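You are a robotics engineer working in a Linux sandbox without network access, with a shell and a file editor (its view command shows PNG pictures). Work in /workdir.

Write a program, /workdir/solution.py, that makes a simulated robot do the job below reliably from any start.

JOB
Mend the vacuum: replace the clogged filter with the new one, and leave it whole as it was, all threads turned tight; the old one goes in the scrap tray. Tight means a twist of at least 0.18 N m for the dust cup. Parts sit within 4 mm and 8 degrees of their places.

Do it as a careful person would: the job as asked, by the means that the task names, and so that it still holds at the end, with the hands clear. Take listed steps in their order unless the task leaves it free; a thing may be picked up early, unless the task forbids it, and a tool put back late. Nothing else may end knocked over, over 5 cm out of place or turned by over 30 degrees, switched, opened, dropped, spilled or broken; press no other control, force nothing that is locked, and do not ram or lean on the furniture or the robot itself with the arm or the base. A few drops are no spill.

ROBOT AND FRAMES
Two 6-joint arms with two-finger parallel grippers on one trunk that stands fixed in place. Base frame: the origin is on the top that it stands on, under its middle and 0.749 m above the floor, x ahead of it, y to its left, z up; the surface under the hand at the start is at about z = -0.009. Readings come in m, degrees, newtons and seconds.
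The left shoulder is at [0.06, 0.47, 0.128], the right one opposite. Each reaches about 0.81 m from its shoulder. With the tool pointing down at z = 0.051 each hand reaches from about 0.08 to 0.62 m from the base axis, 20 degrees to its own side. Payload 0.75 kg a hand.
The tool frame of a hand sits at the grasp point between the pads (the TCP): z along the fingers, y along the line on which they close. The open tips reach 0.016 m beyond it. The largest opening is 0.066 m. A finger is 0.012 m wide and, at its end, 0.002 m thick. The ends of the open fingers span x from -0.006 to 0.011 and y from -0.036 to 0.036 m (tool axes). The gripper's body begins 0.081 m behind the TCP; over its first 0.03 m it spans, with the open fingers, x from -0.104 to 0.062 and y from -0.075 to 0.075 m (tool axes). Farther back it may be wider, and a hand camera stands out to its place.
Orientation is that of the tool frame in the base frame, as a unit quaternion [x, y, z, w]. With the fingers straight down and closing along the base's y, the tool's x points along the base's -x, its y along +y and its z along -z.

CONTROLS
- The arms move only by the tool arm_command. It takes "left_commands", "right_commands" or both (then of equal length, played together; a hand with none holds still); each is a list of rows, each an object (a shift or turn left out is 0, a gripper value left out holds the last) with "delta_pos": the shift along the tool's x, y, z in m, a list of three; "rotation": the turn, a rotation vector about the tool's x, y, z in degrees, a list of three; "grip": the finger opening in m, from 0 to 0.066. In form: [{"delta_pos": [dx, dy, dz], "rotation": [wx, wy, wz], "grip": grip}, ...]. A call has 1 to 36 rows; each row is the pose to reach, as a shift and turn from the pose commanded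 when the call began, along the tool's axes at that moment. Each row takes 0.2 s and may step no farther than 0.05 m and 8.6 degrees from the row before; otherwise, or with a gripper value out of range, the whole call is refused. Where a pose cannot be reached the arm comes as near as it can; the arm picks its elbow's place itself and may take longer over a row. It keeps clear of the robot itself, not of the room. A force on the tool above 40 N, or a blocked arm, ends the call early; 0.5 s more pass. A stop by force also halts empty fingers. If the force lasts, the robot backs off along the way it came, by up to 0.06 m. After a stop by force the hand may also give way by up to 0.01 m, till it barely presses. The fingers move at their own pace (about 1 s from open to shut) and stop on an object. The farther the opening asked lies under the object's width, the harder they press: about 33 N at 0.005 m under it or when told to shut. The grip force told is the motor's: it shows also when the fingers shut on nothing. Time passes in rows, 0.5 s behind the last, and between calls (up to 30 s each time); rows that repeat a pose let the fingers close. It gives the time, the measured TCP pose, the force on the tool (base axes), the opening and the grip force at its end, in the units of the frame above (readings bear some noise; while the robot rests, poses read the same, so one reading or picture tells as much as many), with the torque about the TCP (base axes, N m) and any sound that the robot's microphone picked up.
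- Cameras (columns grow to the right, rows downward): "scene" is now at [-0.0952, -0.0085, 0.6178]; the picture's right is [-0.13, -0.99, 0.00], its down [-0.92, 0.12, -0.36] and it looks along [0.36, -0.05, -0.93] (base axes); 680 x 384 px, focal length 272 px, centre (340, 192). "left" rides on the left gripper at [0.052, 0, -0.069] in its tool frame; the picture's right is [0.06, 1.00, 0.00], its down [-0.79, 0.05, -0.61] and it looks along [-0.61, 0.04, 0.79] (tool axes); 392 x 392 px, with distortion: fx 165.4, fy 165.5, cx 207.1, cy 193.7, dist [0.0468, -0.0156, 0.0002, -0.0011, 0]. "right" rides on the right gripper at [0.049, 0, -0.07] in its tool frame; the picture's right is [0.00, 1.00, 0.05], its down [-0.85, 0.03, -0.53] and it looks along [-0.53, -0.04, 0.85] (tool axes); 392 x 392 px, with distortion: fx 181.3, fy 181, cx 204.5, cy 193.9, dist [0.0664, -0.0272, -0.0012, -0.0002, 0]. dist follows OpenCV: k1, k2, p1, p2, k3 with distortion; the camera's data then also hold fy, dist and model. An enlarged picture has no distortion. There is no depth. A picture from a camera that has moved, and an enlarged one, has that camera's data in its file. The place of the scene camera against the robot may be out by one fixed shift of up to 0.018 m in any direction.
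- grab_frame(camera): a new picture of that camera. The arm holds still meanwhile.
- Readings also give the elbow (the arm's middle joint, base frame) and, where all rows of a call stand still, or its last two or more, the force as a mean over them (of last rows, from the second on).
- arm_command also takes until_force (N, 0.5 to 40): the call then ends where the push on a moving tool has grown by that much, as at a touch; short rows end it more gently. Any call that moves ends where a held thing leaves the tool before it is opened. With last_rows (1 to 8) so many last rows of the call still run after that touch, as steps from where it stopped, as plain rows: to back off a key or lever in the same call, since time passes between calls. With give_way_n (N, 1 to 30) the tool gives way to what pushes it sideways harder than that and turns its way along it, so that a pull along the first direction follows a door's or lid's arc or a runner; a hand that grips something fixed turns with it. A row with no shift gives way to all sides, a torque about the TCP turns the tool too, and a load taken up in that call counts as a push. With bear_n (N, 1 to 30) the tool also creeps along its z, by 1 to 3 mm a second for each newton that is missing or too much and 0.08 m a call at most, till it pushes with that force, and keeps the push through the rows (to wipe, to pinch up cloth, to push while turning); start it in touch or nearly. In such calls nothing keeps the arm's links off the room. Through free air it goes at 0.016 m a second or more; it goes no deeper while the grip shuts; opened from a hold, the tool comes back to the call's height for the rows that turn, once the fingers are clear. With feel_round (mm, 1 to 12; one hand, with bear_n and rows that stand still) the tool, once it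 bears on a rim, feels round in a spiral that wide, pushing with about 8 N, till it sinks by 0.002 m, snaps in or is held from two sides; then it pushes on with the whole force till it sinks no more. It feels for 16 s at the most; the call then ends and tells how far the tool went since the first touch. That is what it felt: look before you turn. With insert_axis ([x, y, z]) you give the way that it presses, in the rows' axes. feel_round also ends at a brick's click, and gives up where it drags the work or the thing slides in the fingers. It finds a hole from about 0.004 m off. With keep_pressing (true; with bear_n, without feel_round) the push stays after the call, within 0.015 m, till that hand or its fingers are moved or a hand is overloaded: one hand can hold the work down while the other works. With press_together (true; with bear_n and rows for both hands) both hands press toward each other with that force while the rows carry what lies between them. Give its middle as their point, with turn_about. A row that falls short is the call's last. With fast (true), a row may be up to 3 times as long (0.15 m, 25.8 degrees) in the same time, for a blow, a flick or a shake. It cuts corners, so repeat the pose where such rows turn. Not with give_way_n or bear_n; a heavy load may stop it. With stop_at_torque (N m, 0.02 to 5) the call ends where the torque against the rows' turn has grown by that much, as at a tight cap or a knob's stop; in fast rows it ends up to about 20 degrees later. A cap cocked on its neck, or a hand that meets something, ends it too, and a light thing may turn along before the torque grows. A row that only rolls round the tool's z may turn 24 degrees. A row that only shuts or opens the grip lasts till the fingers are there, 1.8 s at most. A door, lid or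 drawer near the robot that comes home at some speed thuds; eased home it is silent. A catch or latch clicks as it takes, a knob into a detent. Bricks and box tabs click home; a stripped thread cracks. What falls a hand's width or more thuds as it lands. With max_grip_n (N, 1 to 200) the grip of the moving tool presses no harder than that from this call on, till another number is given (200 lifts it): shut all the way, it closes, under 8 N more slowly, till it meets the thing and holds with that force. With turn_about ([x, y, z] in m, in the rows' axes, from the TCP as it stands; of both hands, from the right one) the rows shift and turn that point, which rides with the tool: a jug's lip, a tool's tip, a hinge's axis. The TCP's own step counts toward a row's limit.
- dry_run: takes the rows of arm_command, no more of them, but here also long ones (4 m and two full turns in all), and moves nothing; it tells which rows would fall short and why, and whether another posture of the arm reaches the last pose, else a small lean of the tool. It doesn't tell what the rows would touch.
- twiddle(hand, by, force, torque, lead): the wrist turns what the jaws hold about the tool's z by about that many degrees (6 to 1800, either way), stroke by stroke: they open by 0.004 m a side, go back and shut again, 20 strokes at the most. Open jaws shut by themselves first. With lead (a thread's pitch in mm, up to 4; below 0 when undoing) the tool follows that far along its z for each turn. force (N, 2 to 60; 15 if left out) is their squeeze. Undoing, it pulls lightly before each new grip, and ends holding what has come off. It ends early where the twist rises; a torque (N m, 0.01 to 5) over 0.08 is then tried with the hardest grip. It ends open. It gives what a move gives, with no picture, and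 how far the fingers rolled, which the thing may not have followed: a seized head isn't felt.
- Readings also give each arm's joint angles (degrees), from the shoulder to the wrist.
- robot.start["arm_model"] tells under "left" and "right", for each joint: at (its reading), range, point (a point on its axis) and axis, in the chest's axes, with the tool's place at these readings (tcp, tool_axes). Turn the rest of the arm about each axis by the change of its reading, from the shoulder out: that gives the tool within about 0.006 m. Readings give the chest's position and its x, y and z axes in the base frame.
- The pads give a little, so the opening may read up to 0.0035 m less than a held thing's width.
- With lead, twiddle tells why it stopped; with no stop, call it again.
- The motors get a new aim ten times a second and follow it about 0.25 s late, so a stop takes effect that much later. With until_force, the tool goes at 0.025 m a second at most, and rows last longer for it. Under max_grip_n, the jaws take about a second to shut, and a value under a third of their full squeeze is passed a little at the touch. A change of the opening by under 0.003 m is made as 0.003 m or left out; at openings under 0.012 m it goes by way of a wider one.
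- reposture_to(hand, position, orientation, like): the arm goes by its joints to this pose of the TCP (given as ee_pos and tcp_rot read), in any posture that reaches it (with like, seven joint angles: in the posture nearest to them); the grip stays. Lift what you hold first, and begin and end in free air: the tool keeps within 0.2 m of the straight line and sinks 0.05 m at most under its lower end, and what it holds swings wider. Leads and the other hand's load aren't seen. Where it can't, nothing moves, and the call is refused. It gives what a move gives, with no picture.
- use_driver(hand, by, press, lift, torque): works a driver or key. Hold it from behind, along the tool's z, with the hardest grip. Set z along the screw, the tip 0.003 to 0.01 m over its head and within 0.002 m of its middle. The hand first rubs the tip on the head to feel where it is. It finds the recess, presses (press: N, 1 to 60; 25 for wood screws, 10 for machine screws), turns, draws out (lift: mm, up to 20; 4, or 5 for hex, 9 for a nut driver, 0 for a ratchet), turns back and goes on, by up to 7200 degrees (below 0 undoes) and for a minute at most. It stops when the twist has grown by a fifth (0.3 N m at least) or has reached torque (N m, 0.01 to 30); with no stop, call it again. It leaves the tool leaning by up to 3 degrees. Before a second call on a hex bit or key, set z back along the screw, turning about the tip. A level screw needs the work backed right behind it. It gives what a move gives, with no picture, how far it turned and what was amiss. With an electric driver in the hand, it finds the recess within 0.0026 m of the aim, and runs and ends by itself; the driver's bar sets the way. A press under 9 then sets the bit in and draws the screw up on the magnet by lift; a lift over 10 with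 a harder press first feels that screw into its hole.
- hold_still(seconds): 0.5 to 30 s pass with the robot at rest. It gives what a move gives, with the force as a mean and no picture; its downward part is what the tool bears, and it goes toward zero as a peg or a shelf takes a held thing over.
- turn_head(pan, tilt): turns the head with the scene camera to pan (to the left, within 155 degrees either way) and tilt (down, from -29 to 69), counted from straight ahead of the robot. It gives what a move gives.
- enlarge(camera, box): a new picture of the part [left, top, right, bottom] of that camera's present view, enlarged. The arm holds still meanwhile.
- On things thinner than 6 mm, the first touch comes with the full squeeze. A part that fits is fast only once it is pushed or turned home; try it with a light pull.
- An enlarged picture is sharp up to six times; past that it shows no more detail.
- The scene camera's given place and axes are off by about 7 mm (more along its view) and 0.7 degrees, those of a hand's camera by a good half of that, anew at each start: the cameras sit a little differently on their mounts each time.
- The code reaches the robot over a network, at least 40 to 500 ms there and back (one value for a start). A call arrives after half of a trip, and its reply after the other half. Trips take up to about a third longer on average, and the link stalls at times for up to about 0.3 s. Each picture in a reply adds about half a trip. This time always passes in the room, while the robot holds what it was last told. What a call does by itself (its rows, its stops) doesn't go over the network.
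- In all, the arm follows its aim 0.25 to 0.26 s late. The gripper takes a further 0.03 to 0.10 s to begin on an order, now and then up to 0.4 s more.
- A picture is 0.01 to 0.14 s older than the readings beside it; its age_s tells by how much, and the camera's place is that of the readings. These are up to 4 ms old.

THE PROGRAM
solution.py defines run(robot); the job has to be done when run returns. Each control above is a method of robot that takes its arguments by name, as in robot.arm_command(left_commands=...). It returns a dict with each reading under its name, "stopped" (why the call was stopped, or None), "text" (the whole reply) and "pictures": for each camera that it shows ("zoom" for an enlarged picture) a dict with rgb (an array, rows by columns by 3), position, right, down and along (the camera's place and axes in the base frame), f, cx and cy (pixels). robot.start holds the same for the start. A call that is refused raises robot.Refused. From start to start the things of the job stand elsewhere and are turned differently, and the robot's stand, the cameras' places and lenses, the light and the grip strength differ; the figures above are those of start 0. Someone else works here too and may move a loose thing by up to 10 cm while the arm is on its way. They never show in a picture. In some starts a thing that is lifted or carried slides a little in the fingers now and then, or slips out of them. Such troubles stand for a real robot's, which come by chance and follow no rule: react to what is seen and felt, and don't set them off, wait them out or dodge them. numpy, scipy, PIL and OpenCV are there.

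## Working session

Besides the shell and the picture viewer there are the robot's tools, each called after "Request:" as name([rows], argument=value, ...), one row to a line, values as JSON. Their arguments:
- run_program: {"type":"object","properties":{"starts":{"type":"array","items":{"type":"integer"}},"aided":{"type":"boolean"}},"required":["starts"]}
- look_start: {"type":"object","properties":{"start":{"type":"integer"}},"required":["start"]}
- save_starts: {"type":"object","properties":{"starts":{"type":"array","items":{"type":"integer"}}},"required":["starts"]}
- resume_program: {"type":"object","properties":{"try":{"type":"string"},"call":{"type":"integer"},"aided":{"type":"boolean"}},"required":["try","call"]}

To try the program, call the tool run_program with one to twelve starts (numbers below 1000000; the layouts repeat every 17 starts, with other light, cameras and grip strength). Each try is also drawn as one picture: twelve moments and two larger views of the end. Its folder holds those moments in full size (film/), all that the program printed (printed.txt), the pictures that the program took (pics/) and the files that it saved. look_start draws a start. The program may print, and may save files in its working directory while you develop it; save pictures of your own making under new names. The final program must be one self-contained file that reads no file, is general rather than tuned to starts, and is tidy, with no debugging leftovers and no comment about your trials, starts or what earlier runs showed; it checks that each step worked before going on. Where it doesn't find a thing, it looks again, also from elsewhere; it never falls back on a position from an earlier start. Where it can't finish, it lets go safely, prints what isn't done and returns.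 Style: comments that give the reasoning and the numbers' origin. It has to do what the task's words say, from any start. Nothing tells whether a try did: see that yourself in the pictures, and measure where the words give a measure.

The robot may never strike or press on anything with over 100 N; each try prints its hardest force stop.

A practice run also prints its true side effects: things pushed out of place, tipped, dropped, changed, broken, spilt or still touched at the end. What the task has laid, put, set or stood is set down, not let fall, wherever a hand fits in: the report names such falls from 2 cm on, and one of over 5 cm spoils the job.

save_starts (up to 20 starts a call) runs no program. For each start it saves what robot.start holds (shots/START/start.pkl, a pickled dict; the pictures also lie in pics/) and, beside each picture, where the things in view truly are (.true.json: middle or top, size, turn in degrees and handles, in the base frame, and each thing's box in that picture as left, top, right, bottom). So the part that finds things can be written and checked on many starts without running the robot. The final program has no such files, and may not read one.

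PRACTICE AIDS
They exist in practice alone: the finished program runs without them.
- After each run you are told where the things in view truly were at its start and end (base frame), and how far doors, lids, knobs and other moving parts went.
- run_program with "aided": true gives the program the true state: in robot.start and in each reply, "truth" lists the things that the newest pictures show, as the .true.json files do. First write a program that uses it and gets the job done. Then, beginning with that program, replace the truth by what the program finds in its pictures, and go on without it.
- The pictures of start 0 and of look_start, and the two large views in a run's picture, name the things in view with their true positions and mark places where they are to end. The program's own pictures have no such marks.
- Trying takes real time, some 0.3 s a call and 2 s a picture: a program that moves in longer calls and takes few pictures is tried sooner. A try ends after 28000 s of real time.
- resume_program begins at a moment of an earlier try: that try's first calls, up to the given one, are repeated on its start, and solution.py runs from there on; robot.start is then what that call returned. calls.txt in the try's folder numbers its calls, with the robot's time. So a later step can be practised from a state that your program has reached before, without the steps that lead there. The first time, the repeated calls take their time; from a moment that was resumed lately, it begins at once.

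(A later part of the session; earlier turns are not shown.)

```bash
cd /workdir; cat src/c_arm.py
```

```text
# ---------------------------------------------------------------- the arms

WIDE_OPEN = 0.066
FINGERTIP = 0.016  # beyond the TCP
HEADROOM = FINGERTIP + 0.018  # from the top of a part to the TCP that hovers over it
TABLE = -0.006  # first guess at the table's level; the hands measure it

# Friction makes each joint stand still until its command leads it by this much:
# first row when it is to turn down, second row when up. At the shoulder the lead
# grows with the weight's lever. Measured by moving the joints to and fro.
LEAD = np.array([[-0.14, 0, -0.85, -0.2, -0.25, -0.15], [0.14, 0, 0.05, 0.2, 0.2, 0.15]])
LEAD_PER_METRE = np.array([[0, -5.1, 0, 0, 0, 0], [0, -0.3, 0, 0, 0, 0]])

# Three straight edges of a finger, in the tool frame with y counted from the pad:
# its tip, its inner far edge and its outer near edge. Fitted to hand camera pictures.
FINGER_EDGES = 1e-3 * np.array([[(8.5, -0.1, 16.6), (-1.5, -0.1, 16.6)],
                                [(-1.5, -0.1, 16.6), (-14.9, 3.64, -20.4)],
                                [(8.5, 1.69, 16.6), (12.4, 10.69, -3.4)]])

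# Balls (x, y, z, radius) that cover a finger, and the rail, camera, bracket and wrist of a hand.
FINGER_BALLS = np.array([(0.003, 0.002, 0.008, 0.008), (0.001, 0.006, -0.012, 0.014), (-0.002, 0.012, -0.045, 0.023)])
HAND_BALLS = np.array([(0, y, -0.097, 0.028) for y in (-0.055, -0.02, 0.02, 0.055)]
                      + [(0.048, 0, -0.078, 0.025), (-0.083, 0, -0.115, 0.028), (-0.045, 0, -0.13, 0.03),
                         (0, 0, -0.14, 0.04), (0, 0, -0.2, 0.045)])


class Link:
    """The robot's controls, and the latest readings that they gave."""

    def __init__(self, robot):
        self.robot = robot
        self.note(robot.start)

    def note(self, reply):
        self.readings = reply
        self.poses = {side: (np.array(reply[side + "_ee_pos"], float),
                             Rotation.from_quat(reply[side + "_tcp_rot"]).as_matrix()) for side in SHOULDER}

    def call(self, control, **arguments):
        try:
            reply = getattr(self.robot, control)(**arguments)
        except self.robot.Refused as refusal:
            raise Trouble(f"{control} was refused: {refusal}") from refusal
        if "left_ee_pos" in reply:
            self.note(reply)
        return reply


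def eased(rows):
    """Fractions of a move that starts and ends gently and is nowhere faster than 1 / rows."""
    t = np.linspace(0, 1, int(1.5 * rows) + 4)[1:]
    return t * t * (3 - 2 * t)


def over(part, pose):
    """Where the TCP hovers over a part."""
    return np.r_[part.grasp_point(pose)[:2], part.top(pose) + HEADROOM]


class Arm:
    """One arm with its camera. Its poses are corrected for the tilt that its readings miss."""

    def __init__(self, link, side):
        self.link, self.side = link, side
        self.aim = self.joints()  # the joint angles that are commanded now
        self.tilt = np.eye(3)  # from the read tool frame to the true one, in axes that turn with the waist
        self.doubt = 6.0  # degrees by which that tilt may be off
        self.table = TABLE
        self.load = None  # the part in the fingers
        self.hold = None  # its pose in the tool frame
        picture = link.robot.start["pictures"][side]
        (eye, axes), (tcp, frame) = camera_of(picture), link.poses[side]
        self.mount = View(picture, (eye - tcp) @ frame, axes @ frame)  # the camera as given, in the tool frame
        self.eye, self.axes = self.mount.eye, self.mount.axes  # and as calibrated

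    def reading(self, name):
        return self.link.readings[f"{self.side}_{name}"]

    def bearing(self, point):
        return heading(point - SHOULDER[self.side])

    def tilt_at(self, tcp):
        return about(UP, self.bearing(tcp)) @ self.tilt @ about(UP, -self.bearing(tcp))

    def pose(self):
        tcp, frame = self.link.poses[self.side]
        return tcp, self.tilt_at(tcp) @ frame

    def joints(self):
        return joint_angles(self.side, *self.link.poses[self.side])

    def joints_for(self, tcp, frame):
        return joint_angles(self.side, tcp, np.swapaxes(self.tilt_at(tcp), -1, -2) @ frame)

    def balls(self, q, opening):
        """Centres and radii of balls that cover hand and forearm, for each row of joint angles."""
        tcp, frame, wrist, elbow = linkage(self.side, q)
        finger = FINGER_BALLS + [0, opening / 2, 0, 0]
        balls = np.vstack([finger, finger * [1, -1, 1, 1], HAND_BALLS])
        forearm = wrist[:, None] + np.linspace(0.15, 1, 7)[:, None] * (elbow - wrist)[:, None]
        centres = tcp[:, None] + balls[:, :3] @ np.swapaxes(frame, 1, 2)
        return np.concatenate([centres, forearm], 1), np.r_[balls[:, 3], np.full(7, 0.035)]

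    def bulk(self):
        """Balls (x, y, z, radius) that cover the whole arm as it stands."""
        q = self.joints()
        centres, radii = self.balls(q[None], self.reading("width"))
        upper_arm = np.linspace(SHOULDER[self.side], linkage(self.side, q)[3], 8)
        return np.vstack([np.c_[centres[0], radii], np.c_[upper_arm, np.full(8, 0.04)]])

    # Moving

    def line(self, start, end, pace=0.025, turn=7.5):
        """Joint angles along a straight move, by at most pace and turn a row."""
        twist = rotation_vector(start[1].T @ end[1])
        t = eased(max(length(end[0] - start[0]) / pace, length(twist) / turn))
        return self.joints_for(start[0] + t[:, None] * (end[0] - start[0]),
                               start[1] @ about(unit(twist), t * length(twist)))

    def send(self, aims, **options):
        """Command these joint angles one after another. Gives why the arm stopped early, or None."""
        for first in range(0, len(aims), 36):
            tcp, frame = linkage(self.side, self.aim)[:2]
            batch = np.array(aims[first:first + 36])
            rows = [{"delta_pos": ((p - tcp) @ frame).round(7).tolist(),
                     "rotation": rotation_vector(frame.T @ f).round(5).tolist()}
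                    for p, f in zip(*linkage(self.side, batch)[:2])]
            reply = self.link.call("arm_command", **{self.side + "_commands": rows}, **options)
            self.aim = batch[-1]
            stopped = reply["stopped"] or ("out of reach" if "out of reach" in reply["text"] else None)
            if stopped:
                self.relax()
            if self.load and not self.holds(self.load):
                raise Trouble(f"the {self.load.name} slipped out of the fingers")
            if stopped:
                return stopped
        return None

    def leads(self, q):
        tcp, _, wrist, _ = linkage(self.side, q)
        return LEAD + LEAD_PER_METRE * length((0.75 * wrist + 0.25 * tcp - SHOULDER[self.side])[:2])

    def leading(self, path):
        """Commands that lead a path by just what each joint needs to follow it."""
        lead, aims = self.aim - self.joints(), []
        for before, q in zip([self.joints(), *path], path):
            down, up = self.leads(q)
            lead = lead + (np.where(q > before, up, down) - lead) * np.minimum(abs(q - before) / 0.06, 1)
            aims.append(q + lead)
        return aims + aims[-1:]

    def follow(self, path):
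        stopped = self.send(self.leading(path))
        if stopped:
            raise Trouble(f"the {self.side} arm was stopped: {stopped}")

    def go(self, tcp, frame, pace=0.02):
        self.follow(self.line(self.pose(), (tcp, frame), pace))

    def shift(self, way, pace=0.02):
        tcp, frame = self.pose()
        self.go(tcp + way, frame, pace)

    def rise(self, level):
        """Go straight up to a level, or as near to it as the arm reaches."""
        tcp, frame = self.pose()
        tcps = tcp + UP * np.arange(0, level - tcp[2], 0.01)[:, None]
        q = joint_angles(self.side, tcps, frame)
        tcps = tcps[(q[:, 2] > 45) & (q[:, 4] < 122)]
        if len(tcps) > 1:
            self.go(tcps[-1], frame, pace=0.01)

    def settle(self, tcp, frame, within=0.001):
        """Go to a pose in free air, then swing the wrist, which sticks least, to take out the miss."""
        for _ in range(2):
            if length(tcp - self.pose()[0]) > 0.0025 or length(rotation_vector(frame.T @ self.pose()[1])) > 1:
                self.go(tcp, frame, pace=0.012)
        for _ in range(6):
            along = self.pose()[1][:, 2]
            needed = np.degrees(np.cross(along, tcp - self.pose()[0]) / HAND)
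            if length(needed) < np.degrees(within / HAND):
                return
            _, aimed, wrist, _ = linkage(self.side, self.aim)
            aimed = about(unit(needed), min(length(needed) + 0.05, 0.8)) @ aimed
            self.send([joint_angles(self.side, wrist + HAND * aimed[:, 2], aimed)] * 2)

    def reposture(self, tcp, frame):
        """Go by the joints, which can pass the wrist's straight position."""
        aim = self.joints_for(tcp, frame)
        aim += self.leads(aim).mean(0)
        tcp, frame = linkage(self.side, aim)[:2]
        reply = self.link.call("reposture_to", hand=self.side, position=tcp.tolist(),
                               orientation=Rotation.from_matrix(frame).as_quat().tolist(),
                               like=np.insert(aim * JOINT_SIGNS[self.side], 2, 0).tolist())
        self.aim = aim
        if reply["stopped"]:
            self.aim = self.joints()
            raise Trouble(f"the {self.side} arm was stopped: {reply['stopped']}")

    def relax(self):
        """Command the present pose, so that no joint pulls and the command is known exactly."""
        try:
            self.reposture(*self.pose())
        except Trouble:  # it is refused while the hands are very near each other
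            self.aim = self.joints()

    def press_down(self, most):
        """Sink in small steps until the arm stays behind its command. False if it met nothing.

        The arm gives about 1 mm for 3 N, so it ends up pressing with some 5 to 10 N.
        """
        step = 0.0025
        tcp, frame = self.pose()
        self.go(tcp - UP * step, frame)
        lead = self.aim - self.joints_for(tcp - UP * step, frame)
        for depth in np.arange(2 * step, most + 2 * step, step):
            before = self.pose()[0][2]
            if self.send([self.joints_for(tcp - UP * depth, frame) + lead]):
                return True
            now = self.pose()[0][2]
            if before - now < 0.5 * step and now > tcp[2] - depth + 0.0015:
                return True
        return False

    def feel_in(self):
        """Press lightly and spiral outward until the load drops into its seat."""
        self.send([self.aim] * 3, bear_n=8, feel_round=5)
        self.relax()

    def twist(self, degrees, sink=0.0, **options):
        """Roll the wrist clockwise, keeping up any push or pull. True if the turn was cut short."""
        tcp, frame = linkage(self.side, self.aim)[:2]
        t = np.linspace(0, 1, int(abs(degrees) / 5.5) + 3)[1:]
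        return bool(self.send(joint_angles(self.side, tcp - UP * sink * t[:, None], frame @ about(UP, t * degrees)),
                              **options))

    def grip(self, opening):
        self.link.call("arm_command", **{self.side + "_commands": [{"grip": float(opening)}]})

    # Carrying

    def holds(self, part):
        """Whether the opening fits the part. The pads give, so it may read 3.5 mm less."""
        return 1.6 * part.radius < self.reading("width") < 2 * part.radius + 0.004

    def carry(self, part, pose):
        tcp, frame = self.pose()
        self.load, self.hold = part, Pose((pose.foot - tcp) @ frame, pose.axis @ frame)

    def load_pose(self):
        tcp, frame = self.pose()
        return Pose(tcp + frame @ self.hold.foot, frame @ self.hold.axis)

    def pose_to_put(self, goal, frame):
        """The hand's pose, turned as little as can be from frame, that puts the load at goal."""
        frame = swing(frame @ self.hold.axis, goal.axis) @ frame
        return goal.foot - frame @ self.hold.foot, frame

    def pose_over(self, place, frame, gap):
        """The hand's pose over a place that leaves the load upright, with a gap under it."""
        tcp, frame = self.pose_to_put(Pose(UP * (self.table + gap), UP), frame)
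        return np.r_[place[:2], tcp[2]], frame

    # Looking

    def look(self, points, radius):
        """An enlarged view round some points. A picture lags the readings, so the arm must be at rest."""
        for _ in range(4):
            tcp, frame = self.pose()
            box = self.mount.box((points - tcp) @ frame + self.mount.eye - self.eye, radius)
            picture = self.link.call("enlarge", camera=self.side, box=box)["pictures"]["zoom"]
            eye, axes = camera_of(picture)
            frame = axes.T @ self.mount.axes
            self.link.poses[self.side] = eye - frame @ self.mount.eye, frame
            if length(self.pose()[0] - tcp) < 0.0004:
                break
        tcp, frame = self.pose()
        return View(picture, tcp + frame @ self.eye, self.axes @ frame.T)

    def hides(self, pose, eye, points, swell):
        """Which points lie behind the fingers, taken as pyramids with the slopes of FINGER_EDGES."""
        eye, points = (eye - pose[0]) @ pose[1], (points - pose[0]) @ pose[1]
        back = np.geomspace(0.001, 0.065, 30)
        along = (FINGERTIP + 0.002 - back - eye[2]) / np.maximum(points[:, 2:] - eye[2], 1e-3)
        x, y, _ = np.moveaxis(eye + along[..., None] * (points - eye)[:, None], 2, 0)
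        y, swell = abs(y) - self.reading("width") / 2, swell * 1e-3
        inside = (x > -0.0015 - 0.36 * back - swell) & (x < 0.0085 + 0.2 * back + swell)
        inside &= (y > -swell) & (y < 0.002 + 0.45 * back + swell)
        return (inside & (along < 0.9)).any(1)

    def calibrate(self):
        """Find where the camera truly sits from the fingers, seen at two openings."""
        sights = []
        for opening in (0.03, WIDE_OPEN):
            self.grip(opening)
            view = self.look([self.pose()[0]], 0.055)
            view.eye, view.axes = self.mount.eye, self.mount.axes
            finger = FINGER_EDGES + LEFT * self.reading("width") / 2
            sights.append((view, *straight_edges(np.vstack([finger, finger * [1, -1, 1]]), 0.0015)))
        eye, axes, support = true_camera(sights, reach=0.012, skew=0.3)
        if support > 0.7:
            self.eye, self.axes = eye, axes
        return support > 0.7

    def plumb(self, view, part, pose):
        """Take a part that stands on the table as a plumb line: right the hand's frame, the view and the pose."""
        tcp, turn = self.pose()[0], swing(pose.axis, UP)
        if length(np.cross(view.eye - pose.foot, pose.axis)) < part.radius + 0.012:
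            # Seen end on, the part shows where its top is but not how it leans.
            return Pose(part.ends(pose)[1] - UP * part.height, UP)
        self.tilt = about(UP, -self.bearing(tcp)) @ turn @ about(UP, self.bearing(tcp)) @ self.tilt
        self.doubt = 1.0
        view.eye, view.axes = tcp + turn @ (view.eye - tcp), view.axes @ turn.T
        return Pose(tcp + turn @ (pose.foot - tcp), UP)

    def fingers(self):
        """The fingers as a screen that hides things from the hand's camera."""
        return [(self, self.pose())]

    def sight(self, part, reach):
        """Find a part on the table within reach of where it is thought to be."""
        pose, best = part.pose, Fit(None, 0.55)
        for margin, tilt in ((reach, self.doubt), (reach + 0.02, 6)):
            view = self.look(part.ends(pose), part.radius + margin + 0.004)
            fit = part.locate(view, pose, margin, tilt, min(margin, 0.015), self.fingers())
            if fit and fit.support > best.support and abs(fit.pose.foot[2] - pose.foot[2]) < 0.022:
                best, best_view = fit, view
            if best.support > 0.65:
                break
        part.pose = best.pose
        if not part.pose:
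            raise Trouble(f"the {part.name} is not where it was")
        part.pose = self.plumb(best_view, part, part.pose)
        self.table = part.pose.foot[2]

    def sight_load(self, *also):
        """See how the load sits in the fingers: it may have slid down or swung about the pads."""
        part, pose, (tcp, frame) = self.load, self.load_pose(), self.pose()
        view = self.look([pose.foot - UP * 0.02, tcp, *also], part.radius + 0.012)
        fit = part.refine(view, pose, 0.5, 0.001, self.fingers(), windows=(6, 4, 3, 3, 2))
        for enough, swings in ((0.7, spread(7, 7)), (0.55, spread(70, 7))):
            if fit.support < enough:
                seeds = [Pose(tcp + turn @ (pose.foot - UP * slide - tcp), turn @ pose.axis)
                         for slide in np.arange(0, 0.03, 0.005) for turn in about(frame[:, 1], swings)]
                moved = part.best_fit(view, seeds, reach=0.006, tilt=4, depth=0.003, screens=self.fingers())
                fit = moved if moved and moved.support > fit.support + 0.1 else fit
        if fit.support > 0.45:
            self.carry(part, fit.pose)
        return view
```

```bash
cd /workdir; cat src/d_bench.py src/e_plan.py
```

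```text
# ---------------------------------------------------------------- the bench

# The robot's own feet, measured in scene pictures: the outline of the left arm's
# base plate, and the top of the camera mast, which leans back from the origin.
PLATE_CORNERS = np.array([(0.17, 0.578, 0), (0.17, 0.359, 0), (-0.155, 0.359, 0), (-0.155, 0.578, 0), (-0.05, 0.578, 0)])
MAST_TOP = np.array([-0.16, 0, 0.6])
MAST_BALLS = np.array([(*t * MAST_TOP, 0.025) for t in np.linspace(0, 1, 21)])
TRAY_RIM, TRAY_FLOOR = 0.027, 0.004

# An upright block: its middle, its turn, half its size, a margin rounded onto that, and its top.
Block = namedtuple("Block", "middle yaw half margin top")
ROBOT_BLOCKS = [Block(np.zeros(3), 0, (0, 0), 0.055, 0.025)] + [
    Block(np.array([x, y, 0]), 0, half, margin, top) for y in (-0.47, 0.47) for x, half, margin, top in (
        (0.008, (0.163, 0.11), 0, 0.002), (0.06, (0, 0), 0.1, 0.012), (-0.04, (0.1, 0.06), 0, 0.075),
        (0.06, (0, 0), 0.075, 0.085), (0.06, (0, 0), 0.065, 0.18))]


def distance_to_block(points, block):
    outside = np.maximum(abs(((points - block.middle) @ about(UP, block.yaw))[..., :2]) - block.half, 0)
    beside, above = length(outside) - block.margin, points[..., 2] - block.top
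    return np.hypot(np.maximum(beside, 0), np.maximum(above, 0)) + np.minimum(np.maximum(beside, above), 0)


def balls_of(part, pose):
    """Balls (x, y, z, radius) that roughly cover a part."""
    z = np.linspace(8, part.shape.height - 8, int(part.shape.height / 14))
    return np.c_[pose.foot + part.mm * z[:, None] * pose.axis, part.mm * part.shape.radius_at(z)]


def skin_of(part, pose):
    """Points on a part's surface."""
    spokes = about(pose.axis, np.arange(0, 360, 45)) @ unit(np.cross(pose.axis, LEFT))
    z = np.linspace(0, part.shape.height, 4)[:, None, None]
    return (pose.foot + part.mm * (z * pose.axis + part.shape.radius_at(z) * spokes)).reshape(-1, 3)


class Bench:
    """What the head camera shows of the table, and what the arms have to keep clear of."""

    def __init__(self, link):
        self.link = link
        self.view = None
        self.outline = None  # corners of the table top
        self.fixtures = []  # the leaflet and the wall
        self.tray = None
        self.parts = []  # those with a pose stand or lie on the table

    def overview(self):
        picture = self.link.call("grab_frame", camera="scene")["pictures"]["scene"]
        self.view = View(picture, *((self.view.eye, self.view.axes) if self.view else camera_of(picture)))
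        return self.view

    def enlarged(self, box):
        picture = self.link.call("enlarge", camera="scene", box=box)["pictures"]["zoom"]
        return View(picture, self.view.eye, self.view.axes)

    def look(self, points, radius):
        return self.enlarged(self.view.box(np.array(points), radius))

    def survey(self):
        """Calibrate the head camera by the base plates, then map the table and what is fixed on it."""
        self.view = None
        view = self.overview()
        edges = np.stack([PLATE_CORNERS[:-1], PLATE_CORNERS[1:]], 1)
        eye, axes, support = true_camera([(view, *straight_edges(np.vstack([edges, edges * [1, -1, 1]]), 0.008))],
                                         reach=0.035, skew=0.7)
        if support > 0.5:
            view.eye, view.axes = eye, axes
        bare = self.table_mask()
        pieces = [piece for piece in blobs(bare, 500) if length(view.on_level(piece, TABLE)).min() < 0.6]
        if not pieces:
            raise Trouble("the table top cannot be made out")
        self.outline = cv2.convexHull(view.on_level(np.vstack(pieces), TABLE)[:, :2].astype(np.float32))[:, 0]
        self.fixtures = self.leaflet_and_wall(bare) or self.fixtures

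    def table_mask(self):
        """Pixels with the tint of the top that the mast stands on; the grey base plates give the white balance."""
        view = self.view
        logs = np.log(cv2.GaussianBlur(view.rgb, (0, 0), 1.0) + 4)
        tint = (logs[..., 0] - logs[..., 1]) + 1j * (logs[..., 2] - logs[..., 1])

        def typical(points):
            tints = view.pick(tint, points)
            return np.median(tints.real) + 1j * np.median(tints.imag)

        grey = typical(lattice(spread(0.13, 0.01), (-0.42, -0.38, 0.38, 0.42), [0]))
        table = typical(lattice(spread(0.1, 0.01) + 0.03, spread(0.22, 0.01), [TABLE]))
        likeness = (tint - grey) / (table - grey)
        mask = (likeness.real > 0.55) & (abs(likeness.imag) < 0.45 * likeness.real)
        return cv2.morphologyEx(mask.astype(np.uint8), cv2.MORPH_OPEN, np.ones((5, 5)))

    def leaflet_and_wall(self, bare):
        """Blocks for the leaflet and for the wall that it stands in front of.

        The leaflet is a white board 0.4 m wide that rises 0.26 m at about 63 degrees,
        on a stand 0.19 m deep. It is where such a board would look white, with table round it.
        """
        view = self.view
        tone = view.rgb.min(2)
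        white = np.where(bare, -1, tone > 1.1 * np.median(tone[bare > 0])).astype(np.float32)
        for centre in np.linspace(0, 0.7, 60)[:, None] * MAST_TOP:
            size = 0.04 * view.focal / ((centre - view.eye) @ view.axes[2])
            cv2.circle(white, view.pixel(centre).astype(int).tolist(), int(size), 0, -1)
        board = np.vstack([lattice([0.008, 0.03, 0.12], np.linspace(-0.185, 0.185, 10)),
                           lattice([0.015, 0.045, 0.06, 0.08], [-0.19, 0.19])])
        board = np.c_[0.51 * board[:, 0], board[:, ::-1]]
        around = np.vstack([lattice([-0.01], np.linspace(-0.2, 0.2, 12), [0]), board[-8:] * [1, 1.16, 1]])
        places = lattice(np.arange(-0.4, 0.8, 0.008), spread(0.8, 0.008), [TABLE])
        border = cv2.dilate(1 - bare, np.ones((5, 5)))
        places = places[(self.inside(places) > 0.03) & (view.pick(border, places) > 0)]
        best, yaw, middle = 0.7, None, None
        for turn in range(0, 360, 3):
            # The table ends at the wall, about 0.25 m behind the board's lower edge.
            back = about(UP, turn)[:, 0]
            tried = places[(self.outline @ back[:2]).max() - places @ back < 0.4][:, None]
            scores = (view.pick(white, tried + board @ about(UP, -turn)).mean(1)
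                      - view.pick(white, tried + around @ about(UP, -turn)).mean(1))
            if scores.max(initial=0) > best:
                best, yaw, middle = scores.max(), turn, tried[scores.argmax(), 0]
        if yaw is None:
            return []
        back = about(UP, yaw)[:, 0]
        steps = [Block(middle + back * (0.1 + 0.48 * (top - 0.03)), yaw, (0.1, 0.215), 0, TABLE + top)
                 for top in np.arange(0.03, 0.28, 0.03)]
        return steps + [Block(middle + back * 1.2, yaw, (0.5, 2), 0.5, 2)]

    def see_tray(self):
        """Look for a red patch of the scrap tray's size, about 125 by 95 mm, or else for pieces of one."""
        view = self.overview()
        red = cv2.morphologyEx(view.colours["red"].astype(np.uint8), cv2.MORPH_OPEN, np.ones((3, 3)))
        for gap, least in ((1, 80), (31, 55)):
            for patch in blobs(cv2.morphologyEx(red, cv2.MORPH_CLOSE, np.ones((gap, gap))), 100)[:5]:
                rim = view.on_level(patch, TABLE + TRAY_RIM)
                (x, y), size, yaw = cv2.minAreaRect(rim[:, :2].astype(np.float32) * 1000)
                middle = np.array([x / 1000, y / 1000, TABLE])
                if least < min(size) < 135 and least + 30 < max(size) < 165 and self.inside(middle) > 0:
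                    self.tray = Block(middle, yaw, np.array(size) / 2000, 0, TABLE + TRAY_RIM)
                    return True
        return False

    def tray_has_moved(self):
        """Whether red shows where it did not in the last overview. That holds even if an arm hides most of the tray."""
        points = self.tray.middle + lattice(spread(0.18, 0.005), spread(0.18, 0.005), [0])
        before, now = (view.pick(view.colours["red"], points) for view in (self.view, self.overview()))
        return (now & ~before).sum() > 0.15 * before.sum()

    def inside(self, points):
        """How far points lie inside the table's edge."""
        inward = unit(np.roll(self.outline, -1, 0) - self.outline)[:, ::-1] * [-1, 1]
        return (points[..., :2] @ inward.T - (self.outline * inward).sum(1)).min(-1)

    def distance(self, points, skip=(), balls=()):
        """From points to the nearest obstacle, leaving out the things in skip and adding balls."""
        blocks = ROBOT_BLOCKS + self.fixtures + ([self.tray] if self.tray and "tray" not in skip else [])
        balls = np.vstack([MAST_BALLS, *balls, *(balls_of(p, p.pose) for p in self.parts if p.pose and p not in skip)])
        squares = (points ** 2).sum(-1)[..., None] - 2 * points @ balls[:, :3].T + (balls[:, :3] ** 2).sum(1)
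        to_balls = (np.sqrt(abs(squares)) - balls[:, 3]).min(-1)
        return np.min([to_balls] + [distance_to_block(points, block) for block in blocks], 0)

    def places(self, step, margin, skip=()):
        """A grid of places on the table, at least margin from its edge and from what is fixed."""
        grid = lattice(np.arange(-0.3, 0.8, step), spread(0.8, step), [TABLE])
        grid = grid[self.inside(grid) > margin]
        return grid[self.distance(grid, [*self.parts, *skip]) > margin]

    def hints(self, part, view, near, arms):
        """Places where something of the part's size stands out from the table, the likeliest first."""
        feet = self.places(0.004, 0.006, ["tray"])
        middles = feet + UP * min(part.height / 2, 0.05)
        circle = about(UP, np.arange(0, 360, 30))[..., 0] * part.radius
        inner, outer = (view.pick(view.oddness, middles[:, None] + size * circle).mean(1) for size in (0.5, 2.2))
        merits = inner - outer + part.colour_match(view, feet, UP)
        feet, middles, merits = (values[merits > 0.15] for values in (feet, middles, merits))
        merits /= 1 + (length(feet - near) / 0.4) ** 2
        # Known things and the arms stand out too, so what lies in line with them comes last.
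        sight = middles[:, None] + (view.eye - middles)[:, None] * np.linspace(-0.04, 0.7, 36)[:, None]
        merits[self.distance(sight, [part, "tray"], arms).min(1, initial=1) < 0.008] *= 0.3
        for _ in range(6):
            if merits.any():
                foot = feet[merits.argmax()]
                merits[length(feet - foot) < 0.035] = 0
                yield foot

    def find(self, part, view, look, tilt, near, arms):
        """Check the hints of a part in a view by a close look at each. Gives that close view and the pose, or None."""
        for foot in self.hints(part, view, near, arms):
            close = look(part.ends(Pose(foot, UP)), part.radius + 0.025)
            fit = part.locate(close, Pose(foot, UP), 0.025, tilt, depth=0.08 * length(foot - close.eye))
            if (fit and fit.support > 0.6 and part.colour_match(close, fit.pose.foot[None], fit.pose.axis)[0] > 0.3
                    and self.distance(close.on_level(close.pixel(fit.pose.foot), TABLE) + UP * 0.01, [part, "tray"]) > 0):
                return close, fit.pose
        return None


# ---------------------------------------------------------------- planning

# Joint ranges that keep clear of the stops, of a stretched elbow (which shakes)
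# and of a straight wrist (where the forearm would spin).
JOINTS_FROM_ABOVE = np.array([[-165, -98, 48, -80, 12, -165], [165, 66, 166, 80, 122, 165]])
JOINTS_FROM_THE_SIDE = np.array([[-165, -98, 48, -80, -98, -165], [165, 66, 166, 80, -12, 165]])

# Ways to take a standing part: (turn from the arm's own bearing, lean).
UPRIGHT_GRASPS = np.array([(turn, 0) for turn in range(-150, 151, 30)])
ALL_GRASPS = np.vstack([UPRIGHT_GRASPS, lattice([0, -30, 30, -155, 155], [15, 30, 45]),
                        lattice([0, -30, 30, -90, 90], [-15, -30]), lattice([-90, 90], [15, 30])])

CARRY_GAP = 0.03  # kept under a carried part, which may slide down in the fingers
# Merits are clearances between balls that stand some 15 mm proud of what they cover.
ROOMY = 0.035  # more than this is worth nothing more
FAIR = 0.008
CRAMPED = -0.015  # the least that may be tried
HOPELESS = -1.0

# The holder points 15 degrees below level. Flatter, its camera would meet the table;
# steeper, the bracket on its back would meet the worker's fingers.
HOLDER_LEAN = 75
HOLDER_STANDOFF = 0.09
# The worker can roll this far to each side before its open fingers near that bracket.
HALF_STROKE = 40


def bent(path, lack):
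    """Bend a path of joint angles here and there, keeping each bend that lessens its lack of room."""
    dice, least = np.random.default_rng(0), lack(path)
    t = np.linspace(0, 1, len(path))[:, None]
    for _ in range(400):
        if least > 0.003:
            bump = np.sin(np.pi * t) * np.exp(-((t - dice.uniform(0, 1)) / dice.uniform(0.15, 0.4)) ** 2)
            tried = path + bump * dice.normal(0, [3, 4, 6, 4, 8, 25]) * dice.uniform(0.2, 1)
            least, path = min((least, path), (lack(tried), tried), key=lambda way: way[0])
    # Rows are added between, so that the bends do not make any row too long.
    count = int(abs(np.diff(path, axis=0)).sum(1).max() / 8) + 1
    return least, np.vstack([*np.linspace(path[:-1], path[1:], count, endpoint=False, axis=1), path[-1]])


class Planner:
    """Chooses places, grasps and ways that both arms can reach with room to spare."""

    def __init__(self, bench, arms):
        self.bench, self.arms = bench, arms
        self.reserved = []  # balls that mark where the holder is going to be
        self.retrying = False
        self.dice = np.random.default_rng(0)

    def other(self, arm):
        return self.arms[arm is self.arms[0]]

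    def other_balls(self, arm):
        """The other arm, swollen by what the two arms' readings may differ."""
        return [self.other(arm).bulk() + [0, 0, 0, 0.01]]

    def room(self, arm, q, skip, balls, opening=WIDE_OPEN):
        """The least clearance of the arm for each row of joint angles."""
        centres, radii = arm.balls(q, opening)
        upper_arm = unit(linkage(arm.side, q)[3] - SHOULDER[arm.side])[:, None]
        offsets = centres[:, :-7] - SHOULDER[arm.side]
        along = np.clip((offsets * upper_arm).sum(2, keepdims=True), 0, UPPER_ARM)
        to_itself = length(offsets - along * upper_arm) - radii[:-7] - 0.025
        return np.minimum((self.bench.distance(centres, skip, balls) - radii).min(1), to_itself.min(1))

    def merit(self, arm, tcps, frames, skip, balls, limits=JOINTS_FROM_ABOVE):
        """Clearance up to ROOMY, less a toll for a stretched elbow; HOPELESS out of reach."""
        q = joint_angles(arm.side, tcps, frames)
        reached = ((q > limits[0]) & (q < limits[1])).all(-1)
        merit = np.full(reached.shape, HOPELESS)
        if reached.any():
            q = q[reached]
            room = np.hstack([self.room(arm, rows, skip, balls) for rows in np.array_split(q, 1 + len(q) // 500)])
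            merit[reached] = np.minimum(room, ROOMY) - 0.0007 * np.maximum(73 - q[:, 2], 0)
        return merit

    def grasps(self, arm, part, feet, grasps, balls=None, skip=()):
        """Merit and tool frame of each grasp (columns) for the part standing at each of the feet (rows)."""
        balls = self.other_balls(arm) if balls is None else balls
        turn, lean = grasps.T
        frames = tool_frame(arm.bearing(feet)[:, None] + turn, lean)
        merits = [self.merit(arm, feet[:, None] + UP * z, frames, [part, *skip], balls)
                  for z in (part.grasp_mm * part.mm, part.height + HEADROOM)]
        return np.min(merits, 0) - 0.0003 * abs(lean) - 0.00004 * abs(turn), frames

    def grasp(self, arm, part, foot, grasps=ALL_GRASPS, balls=None, skip=()):
        """The best grasp at one place: its merit and its tool frame."""
        merits, frames = self.grasps(arm, part, foot[None], grasps, balls, skip)
        return merits.max(), frames[0, self.choose(merits)]

    def choose(self, merits):
        """The index of the best merit, or after a mishap of one nearly as good, lest it just happen again."""
        return np.argmax(merits + self.dice.uniform(0, 0.012, merits.shape) * self.retrying)

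    def releases(self, arm):
        """The grasps that stand the arm's load upright."""
        lean = np.degrees(np.arctan2(-arm.hold.axis[0], -arm.hold.axis[2]))
        return UPRIGHT_GRASPS + [0, lean]

    def spot(self, arm, near, taker=None, taker_grasps=UPRIGHT_GRASPS, taker_balls=()):
        """A free place for the arm's load near a point, if possible where another hand can take it."""
        part = arm.load
        feet = self.bench.places(0.02, 0.04)
        feet = feet[(self.bench.inside(feet) > 0.06) & (feet[:, 0] > 0.01)]  # the mast bars the way behind it
        feet = feet[length((feet - SHOULDER[arm.side])[:, :2]) > 0.2]  # nearer, the hand may meet its own base
        merits, frames = self.grasps(arm, part, feet, self.releases(arm), self.other_balls(arm) + self.reserved)
        # Fingers and camera need about 0.09 m round each of the other parts when they come for those.
        others = [length((feet - p.grasp_point(p.pose))[:, :2]) - p.radius for p in self.bench.parts if p.pose]
        apart = np.min(others, 0, initial=1)
        score = merits.max(1) + 0.5 * np.minimum(apart - part.radius - 0.07, 0) - 0.02 * length(feet - near)
        for grasps, balls in ((taker_grasps, taker_balls), (ALL_GRASPS, ())) if taker else ():
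            taken = self.grasps(taker, part, feet, grasps, balls)[0].max(1)
            score += (taken > FAIR + 0.004) * (merits.max(1) > FAIR) * (0.04 + 0.25 * taken)
        for best in np.argsort(-score)[:60:4]:
            foot, frame = feet[best], frames[best, merits[best].argmax()]
            if merits[best].max() > 0 and self.way(arm, arm.pose_over(foot, frame, CARRY_GAP)) is not None:
                return foot, frame
        raise Trouble(f"there is no free place for the {part.name}")

    def rest(self, arm, bearing):
        """The hand high up and drawn in, where it hides least of the table from the head camera."""
        return SHOULDER[arm.side] + about(UP, bearing) @ [0.24, 0, 0.2], tool_frame(bearing)

    def resting_pose(self, arm):
        inward = np.arange(0, 111, 10) * -np.sign(SHOULDER[arm.side][1])
        merits = self.merit(arm, *self.rest(arm, inward), (), ())
        return self.rest(arm, inward[np.argmax(merits - 0.0001 * abs(inward))])

    def holder_poses(self, holder, feet, height):
        """The holder's frame and its TCP when holding, standing off, and standing off high."""
        frame = tool_frame(holder.bearing(feet), HOLDER_LEAN)
        hold = feet + UP * height
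        off = hold - HOLDER_STANDOFF * about(UP, holder.bearing(feet))[..., 0]
        return frame, (hold, off, off + UP * 0.1)

    def worker_frame(self, holder, feet, roll=0):
        """Fingers down, with the camera on the side away from the holder."""
        return tool_frame(holder.bearing(feet) + 180 + roll)

    def work_place(self, vacuum, height, movable):
        """Who works, who holds, where the vacuum is to stand, and the tool frame for moving it there.

        It stays where it is (no frame) if both hands have room there.
        """
        home, skip, plans = vacuum.pose.foot, [vacuum], []
        for worker in self.arms:
            holder = self.other(worker)
            feet = self.bench.places(0.015, 0.05)
            feet = np.vstack([home, feet[(self.bench.inside(feet) > 0.1) & movable]])
            reach = length((feet - SHOULDER[worker.side])[:, :2])
            feet, reach = (values[(reach > 0.26) & (reach < 0.47)] for values in (feet, reach))
            frame, stations = self.holder_poses(holder, feet, height)
            merits = [self.merit(holder, tcp, frame, skip, (), JOINTS_FROM_THE_SIDE)
                      for tcp in (*stations, (stations[0] + stations[1]) / 2)]
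            ends = (joint_angles(holder.side, stations[2], frame),
                    joint_angles(holder.side, *self.rest(holder, holder.bearing(feet))))
            merits += [self.room(holder, q, skip, ()) for q in np.linspace(*ends, 5)]
            merits += [self.merit(worker, feet + UP * z, self.worker_frame(holder, feet, roll), skip, ())
                       for roll in np.linspace(-HALF_STROKE, HALF_STROKE, 5) for z in (0.11, vacuum.height + HEADROOM)]
            merits.append(self.bench.distance(feet + UP * 0.02, skip) - vacuum.radius)
            # Moving costs as much as 12 mm of clearance. The worker is steadiest at a reach of 0.38 m.
            way = length(feet - home)
            scores = np.min(merits, 0) - 0.012 * (way > 0) - 0.015 * way - 0.03 * abs(reach - 0.38)
            for best in np.argsort(-scores)[:12]:
                merit, carry = (ROOMY, None)
                if way[best] > 0:
                    merit, carry = self.carrying_frame(worker, vacuum, home, feet[best])
                plans.append((scores[best] + min(merit - 0.01, 0), worker, holder, feet[best], carry))
        score, *plan = max(plans, key=lambda plan: plan[0], default=[HOPELESS])
        if score < -0.025:
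            raise Trouble("there is no place where both hands reach the vacuum")
        return plan

    def carrying_frame(self, arm, part, start, end):
        """The best tool frame that serves at both ends of a move, so that the part is not turned."""
        feet = np.linspace(start, end, 3)
        turn, lean = lattice(np.arange(-165, 166, 15), [0, 15, 30]).T
        frames = tool_frame(arm.bearing(feet[1]) + turn, lean)
        merits = np.min([self.merit(arm, feet[:, None] + UP * z, frames, [part], ())
                         for z in (part.grasp_mm * part.mm, part.height + HEADROOM)], (0, 1)) - 0.0005 * lean - 0.00004 * abs(turn)
        return merits.max(), frames[merits.argmax()]

    def way(self, arm, goal):
        """Joint angles for going up, round the shoulder and down to a pose, as low as is clear, or None."""
        start, balls = arm.pose(), self.other_balls(arm)
        ends = np.array([arm.joints(), arm.joints_for(*goal)])
        low = np.minimum(JOINTS_FROM_ABOVE[0] - [0, 0, 15, 0, 0, 0], ends.min(0)) - 3
        high = np.maximum(JOINTS_FROM_ABOVE[1], ends.max(0)) + 3

        def room(q):
            clear = self.room(arm, q, (), balls, arm.reading("width"))
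            if arm.load:
                tcp, frame = linkage(arm.side, q)[:2]
                points = tcp[:, None] + skin_of(arm.load, arm.hold) @ np.swapaxes(frame, 1, 2)
                clear = np.minimum(clear, self.bench.distance(points, (), balls).min(1) - 0.008)
            return clear

        def arc(a, b, inward, hump):
            qa, qb = arm.joints_for(*a), arm.joints_for(*b)
            polar = [[length((p - SHOULDER[arm.side])[:2]), arm.bearing(p), p[2] - SHOULDER[arm.side][2]]
                     for p in (a[0], b[0])]

            def at(t):
                reach, bearing, rise = (polar[0] + t[:, None] * np.subtract(*polar[::-1])).T
                offsets = np.c_[reach, 0 * t, rise] + np.sin(np.pi * t)[:, None] * [-inward, 0, hump]
                return (SHOULDER[arm.side] + (about(UP, bearing) @ offsets[..., None])[..., 0],
                        about(UP, bearing) @ arm.tilt @ about(UP, -bearing)
                        @ linkage(arm.side, qa + t[:, None] * (qb - qa))[1])

            tcps, frames = at(np.linspace(0, 1, 21))
            turns = length(rotation_vector(np.swapaxes(frames[:-1], 1, 2) @ frames[1:]))
            return arm.joints_for(*at(eased(20 * max(length(np.diff(tcps, axis=0)).max() / 0.03, turns.max() / 7.5))))

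        def raised(tcp, frame, level):
            """The pose lifted to a level, or as far toward it as the joints allow."""
            tcps = tcp + UP * np.linspace(0, max(level - tcp[2], 0), 20)[:, None]
            q = arm.joints_for(tcps, frame)
            return tcps[np.cumprod(((q > low + 2) & (q < high - 2)).all(1)).sum() - 1], frame

        def lack(path):
            """By how much a path falls short of 25 mm of room. Near its ends it need not be roomier than they are."""
            tcps = linkage(arm.side, path)[0]
            if ((path < low) | (path > high)).any() or tcps[:, 2].min() < min(start[0][2], goal[0][2]) - 0.002:
                return 1.0
            needed = np.minimum(at_start + 0.15 * length(tcps - start[0]), at_goal + 0.15 * length(tcps - goal[0]))
            return (np.minimum(needed, 0.025) - room(path)).max()

        at_start, at_goal = room(ends) - 0.002
        ways = []
        for level, inward in lattice(np.arange(0, 0.37, 0.02), [0, 0.07, 0.14]):
            a, b = raised(*start, level), raised(*goal, level)
            path = np.vstack([arm.line(start, a)] * int(a[0][2] > start[0][2])
                             + [arc(a, b, inward, max(level - (a[0][2] + b[0][2]) / 2, 0))]
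                             + [arm.line(b, goal)] * int(b[0][2] > goal[0][2]))
            ways.append((lack(path), path))
            if ways[-1][0] <= 0:
                return path
        least, path = min(ways, key=lambda way: way[0] + 2e-5 * len(way[1]))
        if least > 0.006:
            least, path = bent(path, lack)
        return path if least < 0.014 else None
```

```bash
cd /workdir; sed -n 1,290p src/f_job.py
```

```text
# ---------------------------------------------------------------- the job

NECK_MM = 92  # the top of the body
TIGHT_MM, LOOSE_MM = 80, 84  # the cup's foot when screwed home, and when resting on the thread's start
RISE_PER_DEGREE = 0.004 / 550  # it takes up to 550 degrees from the one to the other
# The job asks for 0.18 N m. The wrist's friction and the noise add up to 0.1 N m to the reading.
TIGHT_READING = 0.33


def shape_with(stack):
    """The shape of the body with these parts on it, of which only the outermost shows."""
    return BODY.under(stack[-1].shape, stack[-1].seat_mm, loose=stack[-1].shape is not CUP) if stack else BODY


class Job:
    """The repair. Each step starts from empty hands and the present state of things, so it can be tried again."""

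    def __init__(self, robot):
        self.link = Link(robot)
        self.arms = [Arm(self.link, side) for side in SHOULDER]
        self.bench = Bench(self.link)
        self.plan = Planner(self.bench, self.arms)
        self.vacuum = Part("vacuum", VACUUM, grasp_mm=120)
        self.body = Part("body", BODY, grasp_mm=66)
        self.cup = Part("dust cup", CUP, grasp_mm=48, seat_mm=TIGHT_MM)
        self.cage = Part("cage", CAGE, grasp_mm=28, seat_mm=NECK_MM)
        self.old = Part("clogged filter", FILTER, grasp_mm=31, seat_mm=83)
        self.new = Part("new filter", FILTER, grasp_mm=31, seat_mm=83)
        self.bench.parts = [self.vacuum, self.cup, self.cage, self.old, self.new]
        self.stack = [self.old, self.cage, self.cup]  # what sits on the body, the innermost first
        self.worker, self.holder = self.arms
        self.holder_level = None  # the height of the holder's TCP while it is down at the body
        self.place = None  # where the vacuum is worked on
        self.home = None  # where it stood before it was carried there
        self.work_tilt = None  # the worker's tilt over that place
        self.cup_level = None  # how high the cup sat at first
        self.last_seen = np.array([0.2, 0, TABLE])  # round where a lost part is looked for first

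    def restack(self, stack):
        self.stack, self.vacuum.shape = stack, shape_with(stack)

    # Finding things

    def look_round(self):
        self.link.call("turn_head", pan=0, tilt=69)
        self.bench.survey()
        for arm in self.arms:
            arm.relax()
            self.rest(arm)
            if not (arm.calibrate() or any(arm.calibrate() for _ in self.lookouts([arm]))):
                raise Trouble(f"the {arm.side} camera does not show the fingers")
        self.clear_view()
        self.bench.survey()
        self.find_tray()
        # The fit gives the vacuum's distance as if it had its nominal size; standing on the table gives the true one.
        view, pose = self.search(self.vacuum)[1:]
        scale = (TABLE - view.eye[2]) / (pose.foot[2] - view.eye[2])
        for part in (self.body, *self.bench.parts):
            part.scale *= scale
        self.find(self.vacuum)
        self.find(self.new)

    def clear_view(self):
        self.let_go()
        for arm in self.arms:
            self.rest(arm)

    def lookouts(self, arms):
        """Take these hands in turn to a few places high over the table, and give the hand at each."""
        for turn in (0, -50, 50):
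            for arm in sorted(arms, key=lambda arm: length(self.last_seen - SHOULDER[arm.side])):
                tcp, frame = self.plan.rest(arm, arm.bearing(self.last_seen) + turn)
                if self.plan.merit(arm, tcp[None], frame, (), ())[0] > 0.01:
                    self.travel(arm, tcp, frame)
                    yield arm
                    self.rest(arm)

    def find_tray(self):
        if not (self.bench.see_tray() or any(self.bench.see_tray() for _ in self.lookouts(self.arms))):
            raise Trouble("the scrap tray is not to be seen")

    def search(self, part):
        """Look for a part with the head, then with the hands. Gives the hand that saw it, the view and the pose."""
        self.clear_view()
        arms = [arm.bulk() for arm in self.arms]
        found = self.bench.find(part, self.bench.overview(), self.bench.look, 1, self.last_seen, arms)
        if found:
            return None, *found
        for arm in self.lookouts(self.arms):
            found = self.bench.find(part, arm.look([arm.pose()[0]], 1), arm.look, 6, self.last_seen, ())
            if found:
                return arm, *found
        raise Trouble(f"the {part.name} is not to be seen")

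    def find(self, part):
        if not part.pose:
            arm, view, pose = self.search(part)
            part.pose = arm.plumb(view, part, pose) if arm else Pose(view.on_level(view.pixel(pose.foot), TABLE), UP)
        self.last_seen = part.pose.foot

    # Taking and putting down

    def travel(self, arm, tcp, frame):
        path = self.plan.way(arm, (tcp, frame))
        if path is None:
            raise Trouble(f"the {arm.side} arm has no clear way")
        arm.follow(path)

    def rest(self, arm):
        tcp, frame = self.plan.resting_pose(arm)
        if length(tcp - arm.pose()[0]) > 0.02:
            self.travel(arm, tcp, frame)

    def hover(self, arm, part, frame):
        """Bring the open hand right over a part on the table, by its own camera."""
        self.last_seen = part.pose.foot
        self.travel(arm, over(part, part.pose) + UP * 0.01, frame)
        for reach in (0.03, 0.006, 0.006):
            arm.sight(part, reach)
            tcp = over(part, part.pose)
            if length((tcp - arm.pose()[0])[:2]) < 0.003 and length(rotation_vector(frame.T @ arm.pose()[1])) < 1.5:
                break
            arm.go(tcp, frame)

    def clasp(self, arm, part, pose, frame, screens=()):
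        """Sink from above a part, centre the fingers on it and shut them."""
        # A long way down may drift sideways, so there is a look on the way, before the tips reach the wall.
        for gap in (0.042, 0) if arm.pose()[0][2] > part.grasp_point(pose)[2] + 0.07 else (0,):
            arm.settle(np.r_[part.grasp_point(pose)[:2], arm.pose()[0][2]], frame, within=0.0015)
            arm.go(part.grasp_point(pose) + UP * gap, frame, pace=0.012)
            view = arm.look([pose.foot, arm.pose()[0]], part.radius + 0.012)
            fit = part.locate(view, pose, 0.007, arm.doubt / 2, depth=0.003, screens=[*arm.fingers(), *screens])
            if not fit:
                raise Trouble(f"the {part.name} is not between the fingers")
            pose = fit.pose
        arm.settle(part.grasp_point(pose), frame)
        arm.grip(0)
        if not arm.holds(part):
            raise Trouble(f"the fingers did not shut on the {part.name}")
        arm.carry(part, pose)
        # The pads have centred the part between them and squared it.
        arm.hold = Pose(arm.hold.foot * [1, 0, 1], unit(arm.hold.axis * [1, 0, 1]))
        part.pose = None

    def lift(self, arm, level):
        """Raise the load straight up until it is seen to hang clear over a level."""
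        for _ in range(3):
            lack = level + CARRY_GAP - arm.load.bottom(arm.load_pose())
            if lack > 0.005:
                arm.shift(UP * lack, pace=0.009)
                arm.sight_load()

    def take(self, arm, part, frame):
        self.hover(arm, part, frame)
        if length((part.pose.foot - self.last_seen)[:2]) > 0.04:  # too far for the grasp's room to be trusted
            raise Trouble(f"the {part.name} has been moved")
        self.clasp(arm, part, part.pose, frame)
        grasped = arm.hold
        arm.shift(UP * CARRY_GAP, pace=0.009)
        arm.sight_load()
        if length(arm.hold.foot - grasped.foot) > 0.012:
            self.set_down(arm, arm.pose()[0], frame)
            raise Trouble(f"the {part.name} slid in the fingers")
        self.lift(arm, arm.table)

    def release(self, arm):
        """Open the fingers and draw them up clear of what they held. Gives where that was left."""
        part, pose = arm.load, arm.load_pose()
        arm.load = None
        arm.grip(min(2 * part.radius + 0.016, WIDE_OPEN))
        arm.go(np.r_[arm.pose()[0][:2], part.top(pose) + HEADROOM], arm.pose()[1], pace=0.012)
        if arm.reading("width") < WIDE_OPEN - 0.003:
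            arm.grip(WIDE_OPEN)
        return pose

    def bring(self, arm, tcp, frame, *also):
        """Carry the load to a pose and see that it still hangs as it did. Gives the view of it."""
        before = arm.hold
        self.travel(arm, tcp, frame)
        view = arm.sight_load(*also)
        if angle_between(before.axis, arm.hold.axis) > 12:
            raise Trouble(f"the {arm.load.name} has swung in the fingers")
        return view

    def set_down(self, arm, place, frame, floor=0.0):
        """Lower the load until it is borne, let it go and see that it stays."""
        part = arm.load
        arm.go(*arm.pose_over(place, frame, floor + 0.008), pace=0.008)
        if not arm.press_down(0.03):
            raise Trouble(f"the {part.name} did not meet the table")
        pose = self.release(arm)
        part.pose = Pose(pose.foot, UP)
        self.last_seen = pose.foot
        arm.sight(part, 0.008)
        arm.table -= floor

    def put(self, arm, place, frame):
        self.bring(arm, *arm.pose_over(place, frame, CARRY_GAP))
        self.set_down(arm, place, frame)

    def stage(self, part, taker, grasps, balls=()):
        """Have a part standing where a hand can take it with one of these grasps, clear of these balls.

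        That hand moves it if it can. Else the other one hands it over, leaning out farther with each try.
        """
        giver = self.plan.other(taker)
        for least_lean in (-30, 30, 45, 30):
            self.find(part)
            foot = part.pose.foot
            if self.plan.grasp(taker, part, foot, grasps, balls)[0] > FAIR:
                return
            self.let_go()
            choices = [(*self.plan.grasp(arm, part, foot, ALL_GRASPS[ALL_GRASPS[:, 1] >= lean], ()), arm)
                       for arm, lean in ((taker, -30), (giver, least_lean))]
            merit, frame, arm = max(choices, key=lambda choice: min(choice[0], FAIR) + 0.005 * (choice[2] is taker))
            if merit < CRAMPED:
                break
            self.rest(self.plan.other(arm))
            self.take(arm, part, frame)
            self.put(arm, *self.plan.spot(arm, foot, taker, grasps, balls))
            self.rest(giver)
        raise Trouble(f"the {part.name} is out of reach")

    # The holder

    def holder_height(self):
        return max(0.056, TIGHT_MM * self.vacuum.mm - 0.018)

    def holder_poses(self):
        return self.plan.holder_poses(self.holder, self.vacuum.pose.foot, self.holder_height())

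    def set_up(self):
        """Share out the hands, and stand the vacuum where both can work on it."""
        vacuum = self.vacuum
        self.find(vacuum)
        if self.place is not None and length((vacuum.pose.foot - self.place)[:2]) < 0.03:
            return
        self.clear_view()
        movable = self.cup.seat_mm == TIGHT_MM  # it is carried by its cup
        self.worker, self.holder, foot, frame = self.plan.work_place(vacuum, self.holder_height(), movable)
        if frame is not None:
            self.hover(self.worker, vacuum, frame)
            self.home = vacuum.pose.foot if self.home is None else self.home
            self.take(self.worker, vacuum, frame)
            self.put(self.worker, foot, frame)
        self.place = vacuum.pose.foot
        frame, stations = self.holder_poses()
        centres, radii = self.holder.balls(joint_angles(self.holder.side, np.array(stations), frame), WIDE_OPEN)
        self.plan.reserved = [np.c_[row, radii] for row in centres]

    def get_ready(self):
        self.set_up()
        self.stage(self.new, self.worker, UPRIGHT_GRASPS, self.plan.reserved)

    def hold_body(self):
        if self.holder_level:
            return
        self.set_up()
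        holder, vacuum = self.holder, self.vacuum
        level = vacuum.pose.foot[2]
        self.rest(self.worker)
        self.travel(holder, *self.plan.rest(holder, holder.bearing(vacuum.pose.foot)))
        frame, (hold, off, high) = self.holder_poses()
        holder.reposture(high, frame)
        self.holder_level = hold[2]
        holder.go((high + off) / 2, frame)
        holder.doubt = 6.0
        for share, reach in ((0, 0.03), (0.5, 0.008), (0.93, 0.005)):
            holder.sight(vacuum, reach)
            frame, (hold, off, high) = self.holder_poses()
            holder.settle(off + share * (hold - off), frame, within=0.002)
        holder.settle(hold, frame)
        holder.grip(0)
        if not holder.holds(vacuum):
            raise Trouble("the fingers did not shut on the vacuum's body")
        holder.shift(-UP * 0.001)
        self.holder_level = holder.pose()[0][2]
        vacuum.pose = Pose(np.r_[vacuum.pose.foot[:2], level], UP)

    def let_go(self):
        if not self.holder_level:
            return
        holder = self.holder
        self.rest(self.worker)
        if holder.holds(self.vacuum):  # it is to stand on the table, but not be pressed on it
            holder.shift(UP * (self.holder_level + 0.0005 - holder.pose()[0][2]), pace=0.005)
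        tcp, frame = holder.pose()
        holder.grip(WIDE_OPEN)
        _, (_, off, high) = self.plan.holder_poses(holder, tcp, 0)
        holder.go(off, frame, pace=0.012)
```

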